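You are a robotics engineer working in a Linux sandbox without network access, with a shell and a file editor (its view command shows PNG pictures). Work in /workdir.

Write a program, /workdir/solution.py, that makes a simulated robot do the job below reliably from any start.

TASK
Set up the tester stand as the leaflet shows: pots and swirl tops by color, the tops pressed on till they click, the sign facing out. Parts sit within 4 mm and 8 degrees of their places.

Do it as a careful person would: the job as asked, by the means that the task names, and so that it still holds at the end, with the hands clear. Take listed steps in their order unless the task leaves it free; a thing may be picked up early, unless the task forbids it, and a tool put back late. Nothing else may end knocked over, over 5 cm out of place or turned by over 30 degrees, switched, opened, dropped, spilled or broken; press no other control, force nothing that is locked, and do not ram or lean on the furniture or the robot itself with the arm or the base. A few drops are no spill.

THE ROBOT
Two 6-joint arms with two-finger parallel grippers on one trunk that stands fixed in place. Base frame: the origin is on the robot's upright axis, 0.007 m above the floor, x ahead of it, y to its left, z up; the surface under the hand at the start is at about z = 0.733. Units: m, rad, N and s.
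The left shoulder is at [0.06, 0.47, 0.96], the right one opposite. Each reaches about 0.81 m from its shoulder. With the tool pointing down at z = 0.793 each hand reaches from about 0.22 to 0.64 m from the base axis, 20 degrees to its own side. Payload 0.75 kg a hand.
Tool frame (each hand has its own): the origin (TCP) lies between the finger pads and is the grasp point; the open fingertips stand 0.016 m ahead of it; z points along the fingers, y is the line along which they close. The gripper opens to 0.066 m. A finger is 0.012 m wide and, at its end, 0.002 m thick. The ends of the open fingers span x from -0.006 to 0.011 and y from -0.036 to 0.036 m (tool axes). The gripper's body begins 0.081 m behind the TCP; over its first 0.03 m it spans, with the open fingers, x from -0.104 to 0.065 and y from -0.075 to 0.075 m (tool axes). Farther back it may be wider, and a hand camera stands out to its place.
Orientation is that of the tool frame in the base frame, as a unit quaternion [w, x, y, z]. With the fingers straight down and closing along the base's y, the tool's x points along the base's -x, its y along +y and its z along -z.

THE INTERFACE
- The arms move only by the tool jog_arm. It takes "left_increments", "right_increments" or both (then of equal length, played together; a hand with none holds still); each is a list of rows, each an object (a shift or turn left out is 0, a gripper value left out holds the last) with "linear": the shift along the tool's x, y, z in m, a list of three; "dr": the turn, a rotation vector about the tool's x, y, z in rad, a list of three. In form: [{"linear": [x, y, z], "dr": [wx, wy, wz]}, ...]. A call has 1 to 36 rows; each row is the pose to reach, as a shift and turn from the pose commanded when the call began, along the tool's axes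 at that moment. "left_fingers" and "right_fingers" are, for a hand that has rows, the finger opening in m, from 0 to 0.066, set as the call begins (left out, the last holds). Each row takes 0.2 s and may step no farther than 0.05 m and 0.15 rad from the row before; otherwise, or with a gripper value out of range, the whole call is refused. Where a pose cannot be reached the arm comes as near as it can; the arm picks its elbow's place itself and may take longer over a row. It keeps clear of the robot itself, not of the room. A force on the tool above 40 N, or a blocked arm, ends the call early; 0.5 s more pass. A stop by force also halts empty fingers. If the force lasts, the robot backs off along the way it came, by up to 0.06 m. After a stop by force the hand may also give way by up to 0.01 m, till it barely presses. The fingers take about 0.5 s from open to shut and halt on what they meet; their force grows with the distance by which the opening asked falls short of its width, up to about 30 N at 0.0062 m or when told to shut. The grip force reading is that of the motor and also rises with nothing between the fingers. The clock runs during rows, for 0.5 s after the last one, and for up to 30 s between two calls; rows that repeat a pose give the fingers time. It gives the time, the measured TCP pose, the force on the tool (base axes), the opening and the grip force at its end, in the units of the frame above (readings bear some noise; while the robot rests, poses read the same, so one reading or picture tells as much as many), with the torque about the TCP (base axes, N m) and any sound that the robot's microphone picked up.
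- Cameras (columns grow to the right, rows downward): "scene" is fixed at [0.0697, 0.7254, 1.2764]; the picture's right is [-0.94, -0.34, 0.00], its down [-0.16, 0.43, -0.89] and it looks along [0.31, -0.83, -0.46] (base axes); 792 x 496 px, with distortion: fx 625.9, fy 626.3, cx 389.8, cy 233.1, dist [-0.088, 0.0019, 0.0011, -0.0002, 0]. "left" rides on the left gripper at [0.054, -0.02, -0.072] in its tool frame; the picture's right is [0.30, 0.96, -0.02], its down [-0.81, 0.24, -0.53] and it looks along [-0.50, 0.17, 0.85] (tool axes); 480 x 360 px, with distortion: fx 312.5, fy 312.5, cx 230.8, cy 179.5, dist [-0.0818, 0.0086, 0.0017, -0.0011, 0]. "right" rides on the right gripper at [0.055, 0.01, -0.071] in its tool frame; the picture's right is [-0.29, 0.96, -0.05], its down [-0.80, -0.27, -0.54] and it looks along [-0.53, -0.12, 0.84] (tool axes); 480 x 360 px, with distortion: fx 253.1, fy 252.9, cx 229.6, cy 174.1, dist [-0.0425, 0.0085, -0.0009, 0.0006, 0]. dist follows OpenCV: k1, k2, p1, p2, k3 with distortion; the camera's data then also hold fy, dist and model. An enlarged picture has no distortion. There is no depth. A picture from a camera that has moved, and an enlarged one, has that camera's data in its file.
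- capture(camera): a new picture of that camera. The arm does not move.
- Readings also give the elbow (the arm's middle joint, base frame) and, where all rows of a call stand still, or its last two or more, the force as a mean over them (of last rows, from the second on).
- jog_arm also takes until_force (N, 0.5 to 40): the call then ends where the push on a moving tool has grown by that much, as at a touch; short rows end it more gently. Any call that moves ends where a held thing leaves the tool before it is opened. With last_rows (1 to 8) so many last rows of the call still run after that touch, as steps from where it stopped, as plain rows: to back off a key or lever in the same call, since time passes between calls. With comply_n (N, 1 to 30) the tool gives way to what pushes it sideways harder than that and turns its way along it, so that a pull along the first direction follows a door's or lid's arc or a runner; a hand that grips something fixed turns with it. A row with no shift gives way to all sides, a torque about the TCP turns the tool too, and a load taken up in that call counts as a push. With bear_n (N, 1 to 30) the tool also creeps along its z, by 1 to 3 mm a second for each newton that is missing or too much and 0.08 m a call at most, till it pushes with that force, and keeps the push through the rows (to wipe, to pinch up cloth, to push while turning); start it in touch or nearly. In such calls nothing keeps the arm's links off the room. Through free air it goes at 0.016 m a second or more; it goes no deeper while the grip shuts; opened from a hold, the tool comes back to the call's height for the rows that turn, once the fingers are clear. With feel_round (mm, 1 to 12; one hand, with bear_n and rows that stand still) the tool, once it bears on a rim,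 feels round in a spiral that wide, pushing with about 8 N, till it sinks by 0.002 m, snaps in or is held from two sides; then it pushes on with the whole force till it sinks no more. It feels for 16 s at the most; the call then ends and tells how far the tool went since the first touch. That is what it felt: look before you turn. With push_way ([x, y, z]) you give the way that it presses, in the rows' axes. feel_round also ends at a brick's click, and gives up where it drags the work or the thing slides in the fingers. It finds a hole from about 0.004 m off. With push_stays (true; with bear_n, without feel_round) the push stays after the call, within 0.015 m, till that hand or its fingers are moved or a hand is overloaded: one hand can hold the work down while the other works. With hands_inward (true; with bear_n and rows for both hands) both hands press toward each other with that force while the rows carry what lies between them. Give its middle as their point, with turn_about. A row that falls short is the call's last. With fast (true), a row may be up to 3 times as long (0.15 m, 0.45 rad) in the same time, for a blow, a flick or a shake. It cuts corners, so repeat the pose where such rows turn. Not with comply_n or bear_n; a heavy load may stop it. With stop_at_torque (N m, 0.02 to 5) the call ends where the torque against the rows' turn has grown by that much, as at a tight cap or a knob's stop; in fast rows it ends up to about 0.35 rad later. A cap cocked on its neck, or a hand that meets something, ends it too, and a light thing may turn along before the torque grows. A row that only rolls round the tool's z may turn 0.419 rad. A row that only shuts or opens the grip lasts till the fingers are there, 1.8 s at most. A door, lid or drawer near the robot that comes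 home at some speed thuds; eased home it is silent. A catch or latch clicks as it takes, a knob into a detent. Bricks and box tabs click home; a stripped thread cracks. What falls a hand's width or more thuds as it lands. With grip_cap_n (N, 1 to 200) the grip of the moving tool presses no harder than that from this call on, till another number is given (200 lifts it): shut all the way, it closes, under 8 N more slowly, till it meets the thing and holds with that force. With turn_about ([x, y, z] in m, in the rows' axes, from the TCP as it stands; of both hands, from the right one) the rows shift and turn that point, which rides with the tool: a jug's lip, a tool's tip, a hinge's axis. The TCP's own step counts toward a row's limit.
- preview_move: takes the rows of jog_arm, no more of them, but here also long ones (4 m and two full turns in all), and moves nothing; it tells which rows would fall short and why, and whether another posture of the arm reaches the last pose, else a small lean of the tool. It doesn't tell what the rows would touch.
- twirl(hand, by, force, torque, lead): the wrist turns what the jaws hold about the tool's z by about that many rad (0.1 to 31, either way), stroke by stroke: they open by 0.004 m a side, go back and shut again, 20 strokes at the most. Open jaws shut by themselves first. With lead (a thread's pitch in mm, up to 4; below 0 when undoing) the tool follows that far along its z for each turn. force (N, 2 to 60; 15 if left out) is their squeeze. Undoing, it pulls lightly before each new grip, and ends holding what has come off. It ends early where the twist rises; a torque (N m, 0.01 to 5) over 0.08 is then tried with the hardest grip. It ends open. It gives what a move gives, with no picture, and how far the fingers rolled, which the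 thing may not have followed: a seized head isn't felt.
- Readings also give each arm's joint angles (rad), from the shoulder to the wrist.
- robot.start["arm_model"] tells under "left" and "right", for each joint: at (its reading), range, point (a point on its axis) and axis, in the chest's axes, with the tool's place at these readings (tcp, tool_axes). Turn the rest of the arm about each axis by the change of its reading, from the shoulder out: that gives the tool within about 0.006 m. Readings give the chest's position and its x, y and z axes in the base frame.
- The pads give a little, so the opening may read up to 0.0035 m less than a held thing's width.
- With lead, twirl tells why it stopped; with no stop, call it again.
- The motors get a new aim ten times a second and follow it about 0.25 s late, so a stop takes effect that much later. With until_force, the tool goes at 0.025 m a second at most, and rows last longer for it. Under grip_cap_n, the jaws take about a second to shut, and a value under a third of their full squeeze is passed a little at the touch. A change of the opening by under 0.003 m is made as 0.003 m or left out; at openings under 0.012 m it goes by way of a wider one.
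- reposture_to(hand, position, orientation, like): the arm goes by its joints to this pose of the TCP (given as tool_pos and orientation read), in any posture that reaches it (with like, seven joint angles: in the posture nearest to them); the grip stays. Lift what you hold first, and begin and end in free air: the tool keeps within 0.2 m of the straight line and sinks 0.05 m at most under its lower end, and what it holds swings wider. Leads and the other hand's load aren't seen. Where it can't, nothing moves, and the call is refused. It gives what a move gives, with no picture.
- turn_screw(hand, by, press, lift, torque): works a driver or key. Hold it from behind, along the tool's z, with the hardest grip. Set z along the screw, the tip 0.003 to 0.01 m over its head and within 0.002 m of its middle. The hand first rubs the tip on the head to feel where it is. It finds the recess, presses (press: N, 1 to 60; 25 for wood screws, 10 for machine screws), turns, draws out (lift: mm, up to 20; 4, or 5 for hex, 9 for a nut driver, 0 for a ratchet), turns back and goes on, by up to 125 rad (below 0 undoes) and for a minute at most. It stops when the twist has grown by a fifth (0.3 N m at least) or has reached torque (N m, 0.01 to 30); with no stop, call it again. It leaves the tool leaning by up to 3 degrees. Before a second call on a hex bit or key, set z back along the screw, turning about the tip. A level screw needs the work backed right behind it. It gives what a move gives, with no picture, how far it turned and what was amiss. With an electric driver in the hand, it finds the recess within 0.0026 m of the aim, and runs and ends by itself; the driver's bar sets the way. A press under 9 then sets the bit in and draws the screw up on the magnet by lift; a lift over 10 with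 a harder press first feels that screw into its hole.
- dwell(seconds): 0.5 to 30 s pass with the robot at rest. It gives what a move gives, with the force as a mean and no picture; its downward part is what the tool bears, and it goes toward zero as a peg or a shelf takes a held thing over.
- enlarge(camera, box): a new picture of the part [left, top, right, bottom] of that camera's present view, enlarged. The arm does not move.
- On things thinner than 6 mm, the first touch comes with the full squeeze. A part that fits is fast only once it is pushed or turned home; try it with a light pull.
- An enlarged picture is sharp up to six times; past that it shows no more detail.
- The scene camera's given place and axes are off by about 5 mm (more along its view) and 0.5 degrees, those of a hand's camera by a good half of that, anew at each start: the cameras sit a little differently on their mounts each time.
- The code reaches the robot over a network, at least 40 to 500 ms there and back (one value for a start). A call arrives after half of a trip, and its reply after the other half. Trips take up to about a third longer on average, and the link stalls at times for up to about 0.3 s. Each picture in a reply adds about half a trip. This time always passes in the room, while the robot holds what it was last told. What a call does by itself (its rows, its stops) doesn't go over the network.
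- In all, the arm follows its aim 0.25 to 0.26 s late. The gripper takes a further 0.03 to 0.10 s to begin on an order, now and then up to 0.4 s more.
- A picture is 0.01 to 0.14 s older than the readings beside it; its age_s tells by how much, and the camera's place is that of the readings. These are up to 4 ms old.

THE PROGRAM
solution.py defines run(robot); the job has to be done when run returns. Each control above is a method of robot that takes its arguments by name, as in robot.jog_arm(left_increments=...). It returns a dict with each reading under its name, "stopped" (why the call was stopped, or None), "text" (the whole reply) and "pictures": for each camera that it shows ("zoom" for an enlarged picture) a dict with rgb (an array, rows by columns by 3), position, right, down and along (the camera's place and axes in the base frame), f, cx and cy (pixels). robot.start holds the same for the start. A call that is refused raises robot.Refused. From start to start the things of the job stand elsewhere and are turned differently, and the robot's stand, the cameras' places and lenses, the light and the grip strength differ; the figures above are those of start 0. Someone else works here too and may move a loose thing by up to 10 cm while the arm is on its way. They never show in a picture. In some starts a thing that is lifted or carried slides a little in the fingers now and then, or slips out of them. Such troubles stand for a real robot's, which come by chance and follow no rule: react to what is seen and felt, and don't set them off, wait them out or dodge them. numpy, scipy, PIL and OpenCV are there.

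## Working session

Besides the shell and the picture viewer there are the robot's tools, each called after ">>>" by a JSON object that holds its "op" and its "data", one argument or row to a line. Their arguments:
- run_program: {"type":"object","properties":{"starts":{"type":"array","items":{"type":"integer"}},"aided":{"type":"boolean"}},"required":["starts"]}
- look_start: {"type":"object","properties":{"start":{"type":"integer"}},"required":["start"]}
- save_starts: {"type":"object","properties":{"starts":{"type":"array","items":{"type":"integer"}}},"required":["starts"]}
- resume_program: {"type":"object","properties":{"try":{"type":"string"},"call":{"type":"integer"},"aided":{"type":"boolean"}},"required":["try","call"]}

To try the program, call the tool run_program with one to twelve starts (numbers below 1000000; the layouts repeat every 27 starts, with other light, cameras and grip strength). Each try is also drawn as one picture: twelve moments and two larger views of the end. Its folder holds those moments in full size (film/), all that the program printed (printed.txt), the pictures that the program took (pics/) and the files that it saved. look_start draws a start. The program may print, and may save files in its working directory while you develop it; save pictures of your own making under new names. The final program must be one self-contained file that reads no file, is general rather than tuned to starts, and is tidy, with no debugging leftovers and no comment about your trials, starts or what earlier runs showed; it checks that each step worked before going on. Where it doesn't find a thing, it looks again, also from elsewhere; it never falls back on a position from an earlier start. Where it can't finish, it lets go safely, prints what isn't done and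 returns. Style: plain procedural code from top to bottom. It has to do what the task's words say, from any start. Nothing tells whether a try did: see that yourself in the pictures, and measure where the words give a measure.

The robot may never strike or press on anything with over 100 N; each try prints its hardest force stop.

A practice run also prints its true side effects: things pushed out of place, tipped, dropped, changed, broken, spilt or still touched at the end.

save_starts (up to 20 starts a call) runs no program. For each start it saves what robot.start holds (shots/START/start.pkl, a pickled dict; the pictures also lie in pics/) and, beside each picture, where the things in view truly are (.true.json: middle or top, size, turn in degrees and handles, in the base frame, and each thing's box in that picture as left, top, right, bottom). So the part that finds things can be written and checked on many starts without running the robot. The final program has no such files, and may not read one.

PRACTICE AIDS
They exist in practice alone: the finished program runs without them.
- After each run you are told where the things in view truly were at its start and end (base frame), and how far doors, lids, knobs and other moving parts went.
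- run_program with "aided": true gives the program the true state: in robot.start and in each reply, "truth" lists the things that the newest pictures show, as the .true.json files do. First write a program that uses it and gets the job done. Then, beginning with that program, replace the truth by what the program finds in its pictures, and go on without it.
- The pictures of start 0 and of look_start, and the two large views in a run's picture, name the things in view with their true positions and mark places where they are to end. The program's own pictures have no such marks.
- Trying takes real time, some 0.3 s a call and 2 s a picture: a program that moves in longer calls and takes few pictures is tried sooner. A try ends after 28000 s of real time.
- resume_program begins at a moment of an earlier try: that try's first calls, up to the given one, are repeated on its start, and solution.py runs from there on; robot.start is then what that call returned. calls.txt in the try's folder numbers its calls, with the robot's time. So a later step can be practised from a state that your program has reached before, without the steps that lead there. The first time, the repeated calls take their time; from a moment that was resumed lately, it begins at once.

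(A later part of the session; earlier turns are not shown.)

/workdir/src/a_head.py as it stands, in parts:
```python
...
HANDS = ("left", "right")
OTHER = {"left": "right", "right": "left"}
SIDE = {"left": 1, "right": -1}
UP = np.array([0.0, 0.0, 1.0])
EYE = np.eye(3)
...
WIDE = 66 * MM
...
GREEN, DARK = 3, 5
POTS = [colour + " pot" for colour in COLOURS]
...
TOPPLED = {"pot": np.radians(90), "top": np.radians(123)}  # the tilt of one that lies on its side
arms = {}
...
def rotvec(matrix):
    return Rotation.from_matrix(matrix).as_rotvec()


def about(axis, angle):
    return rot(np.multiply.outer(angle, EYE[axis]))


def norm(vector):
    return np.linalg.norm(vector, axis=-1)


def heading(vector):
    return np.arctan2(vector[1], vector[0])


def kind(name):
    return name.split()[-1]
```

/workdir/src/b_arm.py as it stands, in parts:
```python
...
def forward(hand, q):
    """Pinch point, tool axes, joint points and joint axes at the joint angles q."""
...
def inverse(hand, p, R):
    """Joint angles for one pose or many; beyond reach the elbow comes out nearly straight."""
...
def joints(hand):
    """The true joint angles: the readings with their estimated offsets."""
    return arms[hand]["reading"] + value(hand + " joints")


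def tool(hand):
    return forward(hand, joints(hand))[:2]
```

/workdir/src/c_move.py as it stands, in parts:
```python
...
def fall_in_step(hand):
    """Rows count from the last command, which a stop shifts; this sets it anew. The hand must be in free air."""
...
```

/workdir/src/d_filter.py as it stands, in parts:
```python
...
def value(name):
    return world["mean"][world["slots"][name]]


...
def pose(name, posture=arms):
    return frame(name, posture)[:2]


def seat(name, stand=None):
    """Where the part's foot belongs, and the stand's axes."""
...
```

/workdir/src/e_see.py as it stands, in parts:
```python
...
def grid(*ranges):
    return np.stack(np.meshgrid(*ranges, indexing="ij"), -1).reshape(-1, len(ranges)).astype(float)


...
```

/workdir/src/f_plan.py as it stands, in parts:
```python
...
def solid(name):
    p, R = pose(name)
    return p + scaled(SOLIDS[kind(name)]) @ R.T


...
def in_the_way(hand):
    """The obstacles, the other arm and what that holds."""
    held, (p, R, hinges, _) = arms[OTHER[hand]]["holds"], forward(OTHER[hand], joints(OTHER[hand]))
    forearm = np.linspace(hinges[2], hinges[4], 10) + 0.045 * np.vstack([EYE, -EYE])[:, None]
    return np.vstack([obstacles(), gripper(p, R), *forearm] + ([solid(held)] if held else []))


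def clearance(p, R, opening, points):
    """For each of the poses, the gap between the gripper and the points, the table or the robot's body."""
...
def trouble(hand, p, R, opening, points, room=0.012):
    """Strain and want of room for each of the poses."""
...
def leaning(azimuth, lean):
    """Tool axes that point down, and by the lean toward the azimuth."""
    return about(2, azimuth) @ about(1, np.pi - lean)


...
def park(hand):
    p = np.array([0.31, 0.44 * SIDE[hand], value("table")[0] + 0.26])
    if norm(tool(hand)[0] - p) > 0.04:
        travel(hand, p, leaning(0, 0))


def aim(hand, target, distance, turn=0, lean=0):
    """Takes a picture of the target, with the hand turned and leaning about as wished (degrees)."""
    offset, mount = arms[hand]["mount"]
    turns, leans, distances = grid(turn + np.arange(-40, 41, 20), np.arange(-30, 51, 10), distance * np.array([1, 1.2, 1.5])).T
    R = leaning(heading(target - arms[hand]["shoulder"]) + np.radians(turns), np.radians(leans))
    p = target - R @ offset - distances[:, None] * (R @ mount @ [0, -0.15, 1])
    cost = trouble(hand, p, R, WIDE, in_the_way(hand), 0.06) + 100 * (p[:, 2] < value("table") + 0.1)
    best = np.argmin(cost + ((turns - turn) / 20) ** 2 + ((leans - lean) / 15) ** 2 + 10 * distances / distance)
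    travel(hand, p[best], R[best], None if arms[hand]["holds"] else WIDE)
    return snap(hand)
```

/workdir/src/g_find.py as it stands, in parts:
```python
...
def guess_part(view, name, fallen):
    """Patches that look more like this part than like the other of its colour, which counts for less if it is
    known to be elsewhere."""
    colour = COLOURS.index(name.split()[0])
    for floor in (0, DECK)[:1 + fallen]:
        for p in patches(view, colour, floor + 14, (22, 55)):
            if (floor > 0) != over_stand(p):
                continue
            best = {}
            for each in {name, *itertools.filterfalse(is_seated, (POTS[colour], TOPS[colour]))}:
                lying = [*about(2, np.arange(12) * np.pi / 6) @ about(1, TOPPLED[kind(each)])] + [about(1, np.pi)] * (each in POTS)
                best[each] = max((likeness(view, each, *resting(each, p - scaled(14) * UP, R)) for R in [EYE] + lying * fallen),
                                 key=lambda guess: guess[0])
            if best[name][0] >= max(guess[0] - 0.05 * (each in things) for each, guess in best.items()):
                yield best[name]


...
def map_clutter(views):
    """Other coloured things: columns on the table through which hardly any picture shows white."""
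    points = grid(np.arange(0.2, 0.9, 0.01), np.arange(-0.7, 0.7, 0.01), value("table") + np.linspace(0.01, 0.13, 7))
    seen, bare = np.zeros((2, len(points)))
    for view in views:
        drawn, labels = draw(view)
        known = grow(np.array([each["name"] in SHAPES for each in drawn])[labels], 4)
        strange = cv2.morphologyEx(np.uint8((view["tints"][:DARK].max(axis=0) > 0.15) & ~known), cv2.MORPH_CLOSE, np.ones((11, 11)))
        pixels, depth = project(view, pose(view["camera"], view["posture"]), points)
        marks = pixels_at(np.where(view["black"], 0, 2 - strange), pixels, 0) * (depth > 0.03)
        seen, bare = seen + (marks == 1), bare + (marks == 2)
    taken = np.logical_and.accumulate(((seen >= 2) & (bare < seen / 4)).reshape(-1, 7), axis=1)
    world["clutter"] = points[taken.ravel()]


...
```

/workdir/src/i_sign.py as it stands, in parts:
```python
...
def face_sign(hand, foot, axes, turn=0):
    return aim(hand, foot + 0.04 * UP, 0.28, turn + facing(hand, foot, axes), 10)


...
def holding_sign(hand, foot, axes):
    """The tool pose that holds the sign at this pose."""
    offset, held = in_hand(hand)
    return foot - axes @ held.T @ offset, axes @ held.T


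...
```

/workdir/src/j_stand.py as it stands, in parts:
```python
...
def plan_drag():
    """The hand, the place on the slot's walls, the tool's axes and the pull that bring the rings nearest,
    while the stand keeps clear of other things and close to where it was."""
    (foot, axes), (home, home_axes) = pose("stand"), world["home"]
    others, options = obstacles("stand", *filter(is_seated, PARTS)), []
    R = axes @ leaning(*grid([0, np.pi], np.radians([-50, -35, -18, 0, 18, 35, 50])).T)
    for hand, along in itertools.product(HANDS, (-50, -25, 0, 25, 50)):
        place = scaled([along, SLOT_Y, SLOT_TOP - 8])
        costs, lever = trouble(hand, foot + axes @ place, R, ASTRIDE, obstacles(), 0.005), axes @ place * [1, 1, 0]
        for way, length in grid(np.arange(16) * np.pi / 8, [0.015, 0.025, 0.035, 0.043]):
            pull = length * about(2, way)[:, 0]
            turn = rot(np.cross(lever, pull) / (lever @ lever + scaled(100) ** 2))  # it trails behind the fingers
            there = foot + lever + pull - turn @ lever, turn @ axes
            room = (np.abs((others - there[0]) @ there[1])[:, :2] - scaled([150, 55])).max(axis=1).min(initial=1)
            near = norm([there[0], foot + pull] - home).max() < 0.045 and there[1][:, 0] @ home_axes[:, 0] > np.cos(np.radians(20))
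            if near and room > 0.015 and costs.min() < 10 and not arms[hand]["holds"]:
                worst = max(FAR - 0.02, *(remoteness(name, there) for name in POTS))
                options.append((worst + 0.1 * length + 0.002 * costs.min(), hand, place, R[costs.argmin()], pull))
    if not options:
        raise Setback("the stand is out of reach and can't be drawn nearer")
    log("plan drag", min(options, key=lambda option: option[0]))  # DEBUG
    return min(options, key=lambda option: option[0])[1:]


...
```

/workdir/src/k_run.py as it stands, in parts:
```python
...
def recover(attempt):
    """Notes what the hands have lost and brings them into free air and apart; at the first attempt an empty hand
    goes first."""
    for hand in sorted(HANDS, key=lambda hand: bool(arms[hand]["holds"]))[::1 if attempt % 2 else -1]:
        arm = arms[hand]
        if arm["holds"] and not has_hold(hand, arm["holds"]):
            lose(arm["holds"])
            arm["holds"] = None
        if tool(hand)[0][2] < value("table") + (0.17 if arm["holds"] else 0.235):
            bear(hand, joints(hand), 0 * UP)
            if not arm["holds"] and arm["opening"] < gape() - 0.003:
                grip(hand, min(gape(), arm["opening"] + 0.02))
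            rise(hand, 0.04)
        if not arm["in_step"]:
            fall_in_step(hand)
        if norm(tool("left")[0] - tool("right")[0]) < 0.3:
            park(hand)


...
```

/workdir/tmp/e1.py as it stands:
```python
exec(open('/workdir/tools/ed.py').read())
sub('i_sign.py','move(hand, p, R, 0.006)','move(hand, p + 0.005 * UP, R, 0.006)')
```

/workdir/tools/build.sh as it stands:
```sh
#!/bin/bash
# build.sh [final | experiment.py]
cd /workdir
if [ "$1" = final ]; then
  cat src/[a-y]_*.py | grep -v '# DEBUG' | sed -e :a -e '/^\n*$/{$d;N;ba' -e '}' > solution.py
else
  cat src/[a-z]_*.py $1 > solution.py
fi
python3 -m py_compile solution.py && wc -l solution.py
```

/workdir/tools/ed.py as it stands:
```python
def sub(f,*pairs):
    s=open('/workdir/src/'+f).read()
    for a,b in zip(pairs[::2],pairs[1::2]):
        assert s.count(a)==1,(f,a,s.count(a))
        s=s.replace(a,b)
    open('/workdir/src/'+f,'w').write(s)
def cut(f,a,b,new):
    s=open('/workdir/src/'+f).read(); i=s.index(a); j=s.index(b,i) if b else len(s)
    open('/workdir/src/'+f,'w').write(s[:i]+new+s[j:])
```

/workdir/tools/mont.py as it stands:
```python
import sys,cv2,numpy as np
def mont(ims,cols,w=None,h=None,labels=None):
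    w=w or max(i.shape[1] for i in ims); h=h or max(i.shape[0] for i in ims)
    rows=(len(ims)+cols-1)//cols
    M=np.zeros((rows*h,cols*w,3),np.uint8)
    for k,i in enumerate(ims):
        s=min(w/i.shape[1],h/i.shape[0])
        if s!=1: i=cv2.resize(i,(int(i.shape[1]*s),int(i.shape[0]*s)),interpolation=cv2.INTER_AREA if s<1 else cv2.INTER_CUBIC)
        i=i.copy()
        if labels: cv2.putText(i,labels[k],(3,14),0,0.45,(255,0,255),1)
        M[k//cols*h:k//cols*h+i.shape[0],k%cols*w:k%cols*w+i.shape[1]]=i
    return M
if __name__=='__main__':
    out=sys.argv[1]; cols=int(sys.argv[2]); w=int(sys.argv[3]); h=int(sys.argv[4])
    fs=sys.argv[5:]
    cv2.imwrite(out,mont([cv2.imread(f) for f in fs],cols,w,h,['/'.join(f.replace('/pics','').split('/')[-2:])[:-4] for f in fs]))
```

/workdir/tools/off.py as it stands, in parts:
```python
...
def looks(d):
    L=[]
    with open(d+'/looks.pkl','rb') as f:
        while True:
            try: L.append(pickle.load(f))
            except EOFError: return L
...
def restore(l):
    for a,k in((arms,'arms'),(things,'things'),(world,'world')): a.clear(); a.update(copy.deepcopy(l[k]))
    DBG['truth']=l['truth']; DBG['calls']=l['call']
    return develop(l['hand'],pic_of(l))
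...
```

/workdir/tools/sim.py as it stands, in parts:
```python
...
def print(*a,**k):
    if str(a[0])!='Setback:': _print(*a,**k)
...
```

```bash
cd /workdir && python3 - <<'E'
exec(open('tools/ed.py').read())
sub('k_run.py','''        if not arm["in_step"]:
            fall_in_step(hand)
        if norm(tool("left")[0] - tool("right")[0]) < 0.3:
            park(hand)
''','''        if not arm["in_step"] or norm(tool("left")[0] - tool("right")[0]) < 0.35:
            park(hand)
        if not arm["in_step"]:
            fall_in_step(hand)
''')
sub('f_plan.py','10) + 0.045 * np.vstack([EYE, -EYE])','10) + 0.07 * np.vstack([EYE, -EYE])')
cut('f_plan.py','def aim(',None,'''def crowding(hand, p, R):
    """For each of the poses, how near the arm comes to the other as seen from above: 1 where they cross."""
    other = np.linspace(*forward(OTHER[hand], joints(OTHER[hand]))[2][[1, 4]], 20)
    own = np.vstack([np.linspace(arms[hand]["shoulder"], p - arms[hand]["lengths"][2] * R[:, :, 2], 20), [p]])
    return np.maximum(1 - KDTree(other[:, :2]).query(own[..., :2])[0].min(axis=0) / 0.19, 0)


def aim(hand, target, distance, turn=0, lean=0):
    """Takes a picture of the target, with the hand turned and leaning about as wished (degrees)."""
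    offset, mount = arms[hand]["mount"]
    turns, leans, distances = grid(np.arange(-120, 121, 20), np.arange(-30, 51, 10), distance * np.array([1, 1.2, 1.5])).T
    R = leaning(heading(target - arms[hand]["shoulder"]) + np.radians(turn + turns), np.radians(leans))
    p = target - R @ offset - distances[:, None] * (R @ mount @ [0, -0.15, 1])
    cost = trouble(hand, p, R, WIDE, in_the_way(hand), 0.06) + 200 * crowding(hand, p, R)
    cost += 100 * (p[:, 2] < value("table") + 0.1) + (turns / 20) ** 2 + ((leans - lean) / 15) ** 2 + 10 * distances / distance
    travel(hand, p[cost.argmin()], R[cost.argmin()], None if arms[hand]["holds"] else WIDE)
    return snap(hand)


''')
E
cat > tmp/aims.py <<'E'
exec(open('/workdir/tools/off.py').read())
# replay the slot look and the gauge looks of logged runs with the new aim
def travel(hand,p,R,f=None):
    print('   ',hand,'to',p,'was',tool(hand)[0],'crowd %.2f (was %.2f)'%(crowding(hand,p[None],R[None])[0],crowding(hand,tool(hand)[0][None],tool(hand)[1][None])[0]),'gap',clearance(p,R[None],WIDE,in_the_way(hand)))
def snap(h): pass
for d in ['runs/036_start14','runs/032_start64']+sorted(glob.glob('runs/03[34]_*'))+['runs/025_start37']:
    L=[l for l in looks(d) if l['things'].get('sign',{}).get('on') in HANDS and l['hand']!=l['things']['sign']['on']]
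    if not L: continue
    restore(L[-1]); h=L[-1]['hand']; print(d,'yaw',round(np.degrees(heading(pose('stand')[1][:,0]))))
    if d[-2:] in('14',) or d=='runs/032_start64':
        aim(h,solid('sign').mean(0),0.24,40*SIDE[h],10)
        p,R=holding_sign(OTHER[h],*seat('sign')); arms[OTHER[h]]['reading']=inverse(OTHER[h],p+0.036*UP,R)
    face_sign(h,*seat('sign'))
E
python3 tmp/aims.py | cut -c1-150
```

```text
runs/036_start14 yaw -2
    left to [ 0.265 -0.031  1.06 ] was [ 0.266 -0.029  1.056] crowd 0.00 (was 0.00) gap [0.066]
    left to [0.188 0.112 0.912] was [ 0.266 -0.029  1.056] crowd 0.00 (was 0.69) gap [0.035]
runs/032_start64 yaw -16
    left to [ 0.272 -0.022  1.062] was [ 0.271 -0.018  1.059] crowd 0.00 (was 0.00) gap [0.065]
    left to [0.174 0.044 0.977] was [ 0.271 -0.018  1.059] crowd 0.00 (was 0.53) gap [0.096]
runs/033_start57 yaw 17
    right to [ 0.465 -0.187  0.97 ] was [ 0.464 -0.187  0.968] crowd 0.00 (was 0.00) gap [0.054]
runs/033_start63 yaw 33
    right to [ 0.466 -0.091  0.945] was [ 0.459 -0.047  0.912] crowd 0.00 (was 0.11) gap [0.078]
runs/033_start64 yaw -16
    left to [0.173 0.043 0.977] was [ 0.16  -0.053  0.973] crowd 0.00 (was 0.19) gap [0.093]
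runs/033_start82 yaw -111
    left to [0.427 0.134 0.925] was [0.425 0.135 0.923] crowd 0.00 (was 0.00) gap [0.041]
runs/033_start83 yaw -162
    left to [0.385 0.157 0.962] was [0.39  0.16  0.962] crowd 0.00 (was 0.00) gap [0.045]
runs/034_start117 yaw 33
    right to [ 0.451 -0.095  0.951] was [ 0.444 -0.072  0.981] crowd 0.00 (was 0.10) gap [0.076]
runs/034_start83 yaw -162
    left to [0.376 0.178 0.927] was [0.385 0.16  0.96 ] crowd 0.00 (was 0.03) gap [0.081]
runs/034_start86 yaw 5
    left to [0.332 0.198 0.919] was [0.355 0.154 0.891] crowd 0.00 (was 0.21) gap [0.078]
runs/034_start88 yaw 7
    left to [0.376 0.156 1.056] was [0.423 0.095 0.928] crowd 0.00 (was 0.29) gap [0.107]
runs/034_start89 yaw -3
    right to [ 0.427 -0.163  0.942] was [ 0.448 -0.122  0.907] crowd 0.00 (was 0.09) gap [0.086]
runs/034_start90 yaw 33
    right to [ 0.487 -0.094  0.936] was [ 0.416 -0.098  0.934] crowd 0.00 (was 0.15) gap [0.088]
runs/025_start37 yaw -16
    left to [0.166 0.057 0.96 ] was [ 0.229 -0.04   0.918] crowd 0.00 (was 0.43) gap [0.084]
```

```bash
cd /workdir && python3 - <<'E'
exec(open('tools/ed.py').read())
sub('g_find.py','''                lying = [*about(2, np.arange(12) * np.pi / 6) @ about(1, TOPPLED[kind(each)])] + [about(1, np.pi)] * (each in POTS)
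''','''                lying = [*about(2, np.arange(12) * np.pi / 6) @ about(1, TOPPLED[kind(each)])]
                lying += [about(1, np.pi)] * (each in POTS)
''','''        strange = cv2.morphologyEx(np.uint8((view["tints"][:DARK].max(axis=0) > 0.15) & ~known), cv2.MORPH_CLOSE, np.ones((11, 11)))
''','''        coloured = view["tints"][:DARK].max(axis=0) > 0.15
        strange = cv2.morphologyEx(np.uint8(coloured & ~known), cv2.MORPH_CLOSE, np.ones((11, 11)))
''')
sub('j_stand.py','''            near = norm([there[0], foot + pull] - home).max() < 0.045 and there[1][:, 0] @ home_axes[:, 0] > np.cos(np.radians(20))
''','''            near = norm([there[0], foot + pull] - home).max() < 0.045 and norm(rotvec(home_axes.T @ there[1])) < 0.35
''')
E
tools/build.sh; python3 tools/sim.py 3 4 7 8 2>&1 | tail -6 | cut -c1-200
```

```text
1769 solution.py
```

>>> {"op": "run_program", "data": {
  "starts": [14,41,91,52,48,44],
  "aided": true
}}

```text
start 14: the program ran to its end; ended at 629 s after 383 calls; force stops 0; side effects: none; picture: runs/037_start14/film.png
truly, at the start (base frame, m): tester stand middle [0.478, -0.024, 0.759], turned -2.0 degrees; red tester pot middle [0.43, -0.193, 0.75], turned 79.0 degrees; orange tester pot middle [0.48, 0.249, 0.75], turned 132.0 degrees; yellow tester pot middle [0.372, -0.238, 0.75], turned 172.0 degrees; green tester pot middle [0.613, 0.168, 0.75], turned -123.0 degrees; blue tester pot middle [0.616, 0.319, 0.75], turned -24.0 degrees; tester sign middle [0.616, -0.343, 0.793], turned -94.0 degrees; red swirl top middle [0.25, -0.211, 0.755], turned 55.0 degrees; orange swirl top middle [0.45, -0.296, 0.755], turned 86.0 degrees; yellow swirl top middle [0.404, 0.249, 0.755], turned 54.0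 degrees; green swirl top middle [0.547, -0.245, 0.755], turned -165.0 degrees; blue swirl top middle [0.374, 0.15, 0.755], turned 24.0 degrees; glue stick pack middle [0.435, -0.481, 0.785], turned -89.0 degrees; crayon box middle [0.535, -0.524, 0.788], turned -122.0 degrees; shelf divider middle [0.38, -0.533, 0.765], turned -94.0 degrees; shelf divider middle [0.378, -0.57, 0.765], turned -94.0 degrees
truly, at the end (base frame, m): tester stand middle [0.478, -0.024, 0.759], turned -2.0 degrees; red tester pot middle [0.371, -0.026, 0.774], turned 85.0 degrees; orange tester pot middle [0.424, -0.029, 0.774], turned 75.0 degrees; yellow tester pot middle [0.477, -0.031, 0.774], turned 168.0 degrees; green tester pot middle [0.531, -0.034, 0.774], turned -144.0 degrees; blue tester pot middle [0.585, -0.036, 0.774], turned -128.0 degrees; tester sign middle [0.481, 0.016, 0.811], turned -3.0 degrees; red swirl top middle [0.371, -0.026, 0.798], turned -86.0 degrees; orange swirl top middle [0.424, -0.029, 0.798], turned 97.0 degrees; yellow swirl top middle [0.477, -0.031, 0.798], turned 143.0 degrees; green swirl top middle [0.531, -0.034, 0.798], turned -154.0 degrees; blue swirl top middle [0.585, -0.036, 0.798], turned 1.0 degrees; glue stick pack middle [0.435, -0.481, 0.785], turned -89.0 degrees; shelf divider middle [0.38, -0.533, 0.765], turned -94.0 degrees; shelf divider middle [0.378, -0.57, 0.765], turned -94.0 degrees; shelf divider middle [0.375, -0.607, 0.765], turned -94.0 degrees
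The tester stand is set up.

start 41: the program ran to its end; ended at 618 s after 395 calls; force stops 0; side effects: none; picture: runs/037_start41/film.png
truly, at the start (base frame, m): tester stand middle [0.478, -0.024, 0.759], turned -2.0 degrees; red tester pot middle [0.43, -0.193, 0.75], turned 79.0 degrees; orange tester pot middle [0.48, 0.249, 0.75], turned 132.0 degrees; yellow tester pot middle [0.372, -0.238, 0.75], turned 172.0 degrees; green tester pot middle [0.613, 0.168, 0.75], turned -123.0 degrees; blue tester pot middle [0.616, 0.319, 0.75], turned -24.0 degrees; tester sign middle [0.616, -0.343, 0.793], turned -94.0 degrees; red swirl top middle [0.25, -0.211, 0.755], turned 55.0 degrees; orange swirl top middle [0.45, -0.296, 0.755], turned 86.0 degrees; yellow swirl top middle [0.404, 0.249, 0.755], turned 54.0 degrees; green swirl top middle [0.547, -0.245, 0.755], turned -165.0 degrees; blue swirl top middle [0.374, 0.15, 0.755], turned 24.0 degrees; glue stick pack middle [0.435, -0.481, 0.785], turned -89.0 degrees; shelf divider middle [0.38, -0.533, 0.765], turned -94.0 degrees; crayon box middle [0.535, -0.524, 0.788], turned -122.0 degrees; shelf divider middle [0.378, -0.57, 0.765], turned -94.0 degrees
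truly, at the end (base frame, m): tester stand middle [0.478, -0.024, 0.759], turned -2.0 degrees; red tester pot middle [0.371, -0.027, 0.774], turned 83.0 degrees; orange tester pot middle [0.424, -0.03, 0.774], turned 78.0 degrees; yellow tester pot middle [0.478, -0.032, 0.774], turned 168.0 degrees; green tester pot middle [0.531, -0.034, 0.774], turned -140.0 degrees; tester sign middle [0.48, 0.016, 0.811], turned -3.0 degrees; red swirl top middle [0.371, -0.027, 0.798], turned -95.0 degrees; orange swirl top middle [0.424, -0.03, 0.798], turned 101.0 degrees; yellow swirl top middle [0.478, -0.032, 0.798], turned 142.0 degrees; green swirl top middle [0.531, -0.034, 0.798], turned -145.0 degrees; blue swirl top middle [0.585, -0.036, 0.798], turned 1.0 degrees; glue stick pack middle [0.435, -0.481, 0.785], turned -89.0 degrees; shelf divider middle [0.38, -0.533, 0.765], turned -94.0 degrees; shelf divider middle [0.378, -0.57, 0.765], turned -94.0 degrees; shelf divider middle [0.375, -0.607, 0.765], turned -94.0 degrees; crayon box middle [0.535, -0.524, 0.788], turned -122.0 degrees
The tester stand is set up.

start 91: the program ran to its end; ended at 579 s after 397 calls; force stops 0; side effects: none; picture: runs/037_start91/film.png
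truly, at the start (base frame, m): tester stand middle [0.423, -0.075, 0.764], turned -16.0 degrees; red tester pot middle [0.362, -0.38, 0.754], turned 120.0 degrees; orange tester pot middle [0.487, -0.363, 0.754], turned -73.0 degrees; yellow tester pot middle [0.438, 0.224, 0.754], turned -92.0 degrees; green tester pot middle [0.552, 0.066, 0.754], turned -60.0 degrees; blue tester pot middle [0.56, 0.142, 0.754], turned -107.0 degrees; tester sign middle [0.597, -0.451, 0.8], turned -102.0 degrees; red swirl top middle [0.472, -0.421, 0.76], turned -66.0 degrees; orange swirl top middle [0.389, -0.267, 0.76], turned 110.0 degrees; yellow swirl top middle [0.529, 0.24, 0.76], turned -1.0 degrees; green swirl top middle [0.613, 0.201, 0.76], turned 41.0 degrees; blue swirl top middle [0.574, -0.355, 0.76], turned -83.0 degrees
truly, at the end (base frame, m): tester stand middle [0.423, -0.075, 0.764], turned -16.0 degrees; red tester pot middle [0.31, -0.052, 0.78], turned 132.0 degrees; orange tester pot middle [0.365, -0.067, 0.78], turned -65.0 degrees; yellow tester pot middle [0.421, -0.082, 0.78], turned -40.0 degrees; green tester pot middle [0.476, -0.097, 0.78], turned -104.0 degrees; blue tester pot middle [0.531, -0.114, 0.78], turned -150.0 degrees; tester sign middle [0.434, -0.034, 0.82], turned -16.0 degrees; red swirl top middle [0.31, -0.052, 0.806], turned -69.0 degrees; orange swirl top middle [0.365, -0.067, 0.806], turned 99.0 degrees; yellow swirl top middle [0.421, -0.082, 0.805], turned -2.0 degrees; green swirl top middle [0.476, -0.097, 0.805], turned -16.0 degrees; blue swirl top middle [0.531, -0.114, 0.805], turned -12.0 degrees; shelf divider middle [0.303, -0.604, 0.773], turned -107.0 degrees; glue stick pack middle [0.445, -0.597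, 0.786], turned -113.0 degrees; shelf divider middle [0.332, -0.645, 0.773], turned -102.0 degrees; shelf divider middle [0.323, -0.687, 0.773], turned -102.0 degrees
The tester stand is set up.

start 52: the program ran to its end; ended at 595 s after 377 calls; force stops 0; side effects: none; picture: runs/037_start52/film.png
truly, at the start (base frame, m): tester stand middle [0.488, -0.063, 0.751], turned -30.0 degrees; red tester pot middle [0.535, 0.262, 0.742], turned -144.0 degrees; orange tester pot middle [0.245, -0.254, 0.742], turned -170.0 degrees; yellow tester pot middle [0.643, 0.239, 0.742], turned -65.0 degrees; green tester pot middle [0.415, -0.262, 0.742], turned 168.0 degrees; blue tester pot middle [0.521, -0.278, 0.742], turned 12.0 degrees; tester sign middle [0.593, -0.363, 0.786], turned -100.0 degrees; red swirl top middle [0.467, -0.268, 0.747], turned -89.0 degrees; orange swirl top middle [0.321, 0.174, 0.747], turned 30.0 degrees; yellow swirl top middle [0.545, 0.158, 0.747], turned -118.0 degrees; green swirl top middle [0.382, -0.379, 0.747], turned 95.0 degrees; blue swirl top middle [0.295, 0.09, 0.747], turned -72.0 degrees
truly, at the end (base frame, m): tester stand middle [0.488, -0.063, 0.751], turned -30.0 degrees; red tester pot middle [0.389, -0.014, 0.767], turned -175.0 degrees; orange tester pot middle [0.436, -0.041, 0.767], turned -36.0 degrees; yellow tester pot middle [0.483, -0.069, 0.767], turned -97.0 degrees; green tester pot middle [0.532, -0.097, 0.767], turned 157.0 degrees; blue tester pot middle [0.58, -0.126, 0.767], turned 53.0 degrees; tester sign middle [0.508, -0.027, 0.805], turned -30.0 degrees; red swirl top middle [0.389, -0.014, 0.791], turned -108.0 degrees; orange swirl top middle [0.436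, -0.041, 0.791], turned 85.0 degrees; yellow swirl top middle [0.483, -0.069, 0.791], turned 160.0 degrees; green swirl top middle [0.532, -0.097, 0.791], turned 27.0 degrees; blue swirl top middle [0.58, -0.126, 0.791], turned -150.0 degrees; shelf divider middle [0.339, -0.524, 0.761], turned -100.0 degrees; glue stick pack middle [0.427, -0.519, 0.774], turned -76.0 degrees; shelf divider middle [0.332, -0.565, 0.761], turned -100.0 degrees; shelf divider middle [0.325, -0.606, 0.761], turned -100.0 degrees
The tester stand is set up.

start 48: the program ran to its end; ended at 690 s after 417 calls; force stops 0; side effects: none; picture: runs/037_start48/film.png
truly, at the start (base frame, m): tester stand middle [0.449, 0.076, 0.754], turned 139.0 degrees; red tester pot middle [0.529, 0.363, 0.745], turned -78.0 degrees; orange tester pot middle [0.533, 0.215, 0.745], turned -37.0 degrees; yellow tester pot middle [0.527, -0.168, 0.745], turned -99.0 degrees; green tester pot middle [0.349, 0.232, 0.745], turned -90.0 degrees; blue tester pot middle [0.559, 0.303, 0.745], turned 4.0 degrees; tester sign middle [0.665, -0.22, 0.789], turned -90.0 degrees; red swirl top middle [0.597, -0.257, 0.75], turned 48.0 degrees; orange swirl top middle [0.453, -0.152, 0.75], turned 77.0 degrees; yellow swirl top middle [0.382, -0.285, 0.75], turned 155.0 degrees; green swirl top middle [0.417, 0.292, 0.75], turned -56.0 degrees; blue swirl top middle [0.481, -0.209, 0.75], turned -60.0 degrees; shelf divider middle [0.417, -0.414, 0.762], turned -78.0 degrees; glue stick pack middle [0.531, -0.361, 0.778], turned -104.0 degrees; shelf divider middle [0.443, -0.463, 0.762], turned -90.0 degrees; shelf divider middle [0.442, -0.503, 0.762], turned -90.0 degrees
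truly, at the end (base frame, m): tester stand middle [0.449, 0.076, 0.754], turned 139.0 degrees; red tester pot middle [0.537, 0.008, 0.77], turned -21.0 degrees; orange tester pot middle [0.495, 0.045, 0.77], turned -68.0 degrees; yellow tester pot middle [0.454, 0.081, 0.77], turned -121.0 degrees; green tester pot middle [0.413, 0.118, 0.77], turned -67.0 degrees; blue tester pot middle [0.371, 0.155, 0.77], turned -26.0 degrees; tester sign middle [0.421, 0.043, 0.808], turned 139.0 degrees; red swirl top middle [0.537, 0.008, 0.794], turned 98.0 degrees; orange swirl top middle [0.495, 0.045, 0.794], turned 177.0 degrees; yellow swirl top middle [0.454, 0.081, 0.794], turned 155.0 degrees; green swirl top middle [0.413, 0.118, 0.794], turned -75.0 degrees; blue swirl top middle [0.371, 0.155, 0.794], turned -60.0 degrees; shelf divider middle [0.417, -0.414, 0.762], turned -78.0 degrees; shelf divider middle [0.443, -0.463, 0.762], turned -90.0 degrees; shelf divider middle [0.442, -0.503, 0.762], turned -90.0 degrees; glue stick pack middle [0.531, -0.361, 0.778], turned -104.0 degrees
Setback: the green pot is not where it was
The tester stand is set up.

start 44: the program ran to its end; ended at 737 s after 446 calls; force stops 0; side effects: none; picture: runs/037_start44/film.png
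truly, at the start (base frame, m): tester stand middle [0.431, 0.066, 0.754], turned 9.0 degrees; red tester pot middle [0.347, 0.425, 0.744], turned -57.0 degrees; orange tester pot middle [0.424, 0.288, 0.744], turned 17.0 degrees; yellow tester pot middle [0.275, 0.233, 0.744], turned 96.0 degrees; green tester pot middle [0.582, -0.255, 0.744], turned -26.0 degrees; blue tester pot middle [0.344, 0.27, 0.744], turned -169.0 degrees; tester sign middle [0.689, -0.15, 0.791], turned -79.0 degrees; red swirl top middle [0.481, 0.281, 0.75], turned -93.0 degrees; orange swirl top middle [0.448, -0.228, 0.75], turned -103.0 degrees; yellow swirl top middle [0.516, -0.042, 0.75], turned -154.0 degrees; green swirl top middle [0.535, -0.144, 0.75], turned -53.0 degrees; blue swirl top middle [0.593, -0.168, 0.75], turned 167.0 degrees; front fence middle [0.577, -0.689, 0.754], turned -75.0 degrees; yellow price ticket middle [0.638, -0.901, 0.754], turned -75.0 degrees; counter shelf middle [0.695, -0.696, 0.796], turned -79.0 degrees; blue price ticket middle [0.684, -0.889, 0.754], turned -75.0 degrees
truly, at the end (base frame, m): tester stand middle [0.431, 0.065, 0.754], turned 9.0 degrees; red tester pot middle [0.316, 0.038, 0.77], turned -77.0 degrees; orange tester pot middle [0.374, 0.048, 0.77], turned 3.0 degrees; yellow tester pot middle [0.432, 0.057, 0.77], turned -159.0 degrees; green tester pot middle [0.49, 0.066, 0.77], turned 79.0 degrees; blue tester pot middle [0.548, 0.075, 0.77], turned 96.0 degrees; tester sign middle [0.423, 0.108, 0.811], turned 9.0 degrees; red swirl top middle [0.316, 0.038, 0.796], turned -107.0 degrees; orange swirl top middle [0.374, 0.048, 0.796], turned -76.0 degrees; yellow swirl top middle [0.432, 0.057, 0.796], turned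 -141.0 degrees; green swirl top middle [0.49, 0.066, 0.796], turned -113.0 degrees; blue swirl top middle [0.548, 0.075, 0.796], turned -135.0 degrees; shelf divider middle [0.537, -0.397, 0.759], turned -75.0 degrees; shelf divider middle [0.547, -0.434, 0.759], turned -75.0 degrees; shelf divider middle [0.556, -0.47, 0.759], turned -75.0 degrees; glue stick pack middle [0.627, -0.316, 0.777], turned -113.0 degrees
Setback: the red top is not where it was
The tester stand is set up.
```

```bash
cd /workdir && tools/build.sh final && wc -l solution.py && awk 'length>130' solution.py | wc -l && grep -n -i -E "debug|truth|open\(|trial|start [0-9]" solution.py | head; python3 -c "import ast;ast.parse(open('solution.py').read())"; python3 -m pyflakes solution.py 2>&1 | head; cp solution.py tmp/final_v2.py
```

```text
1696 solution.py
1696 solution.py
0
python3.13: No module named pyflakes
```

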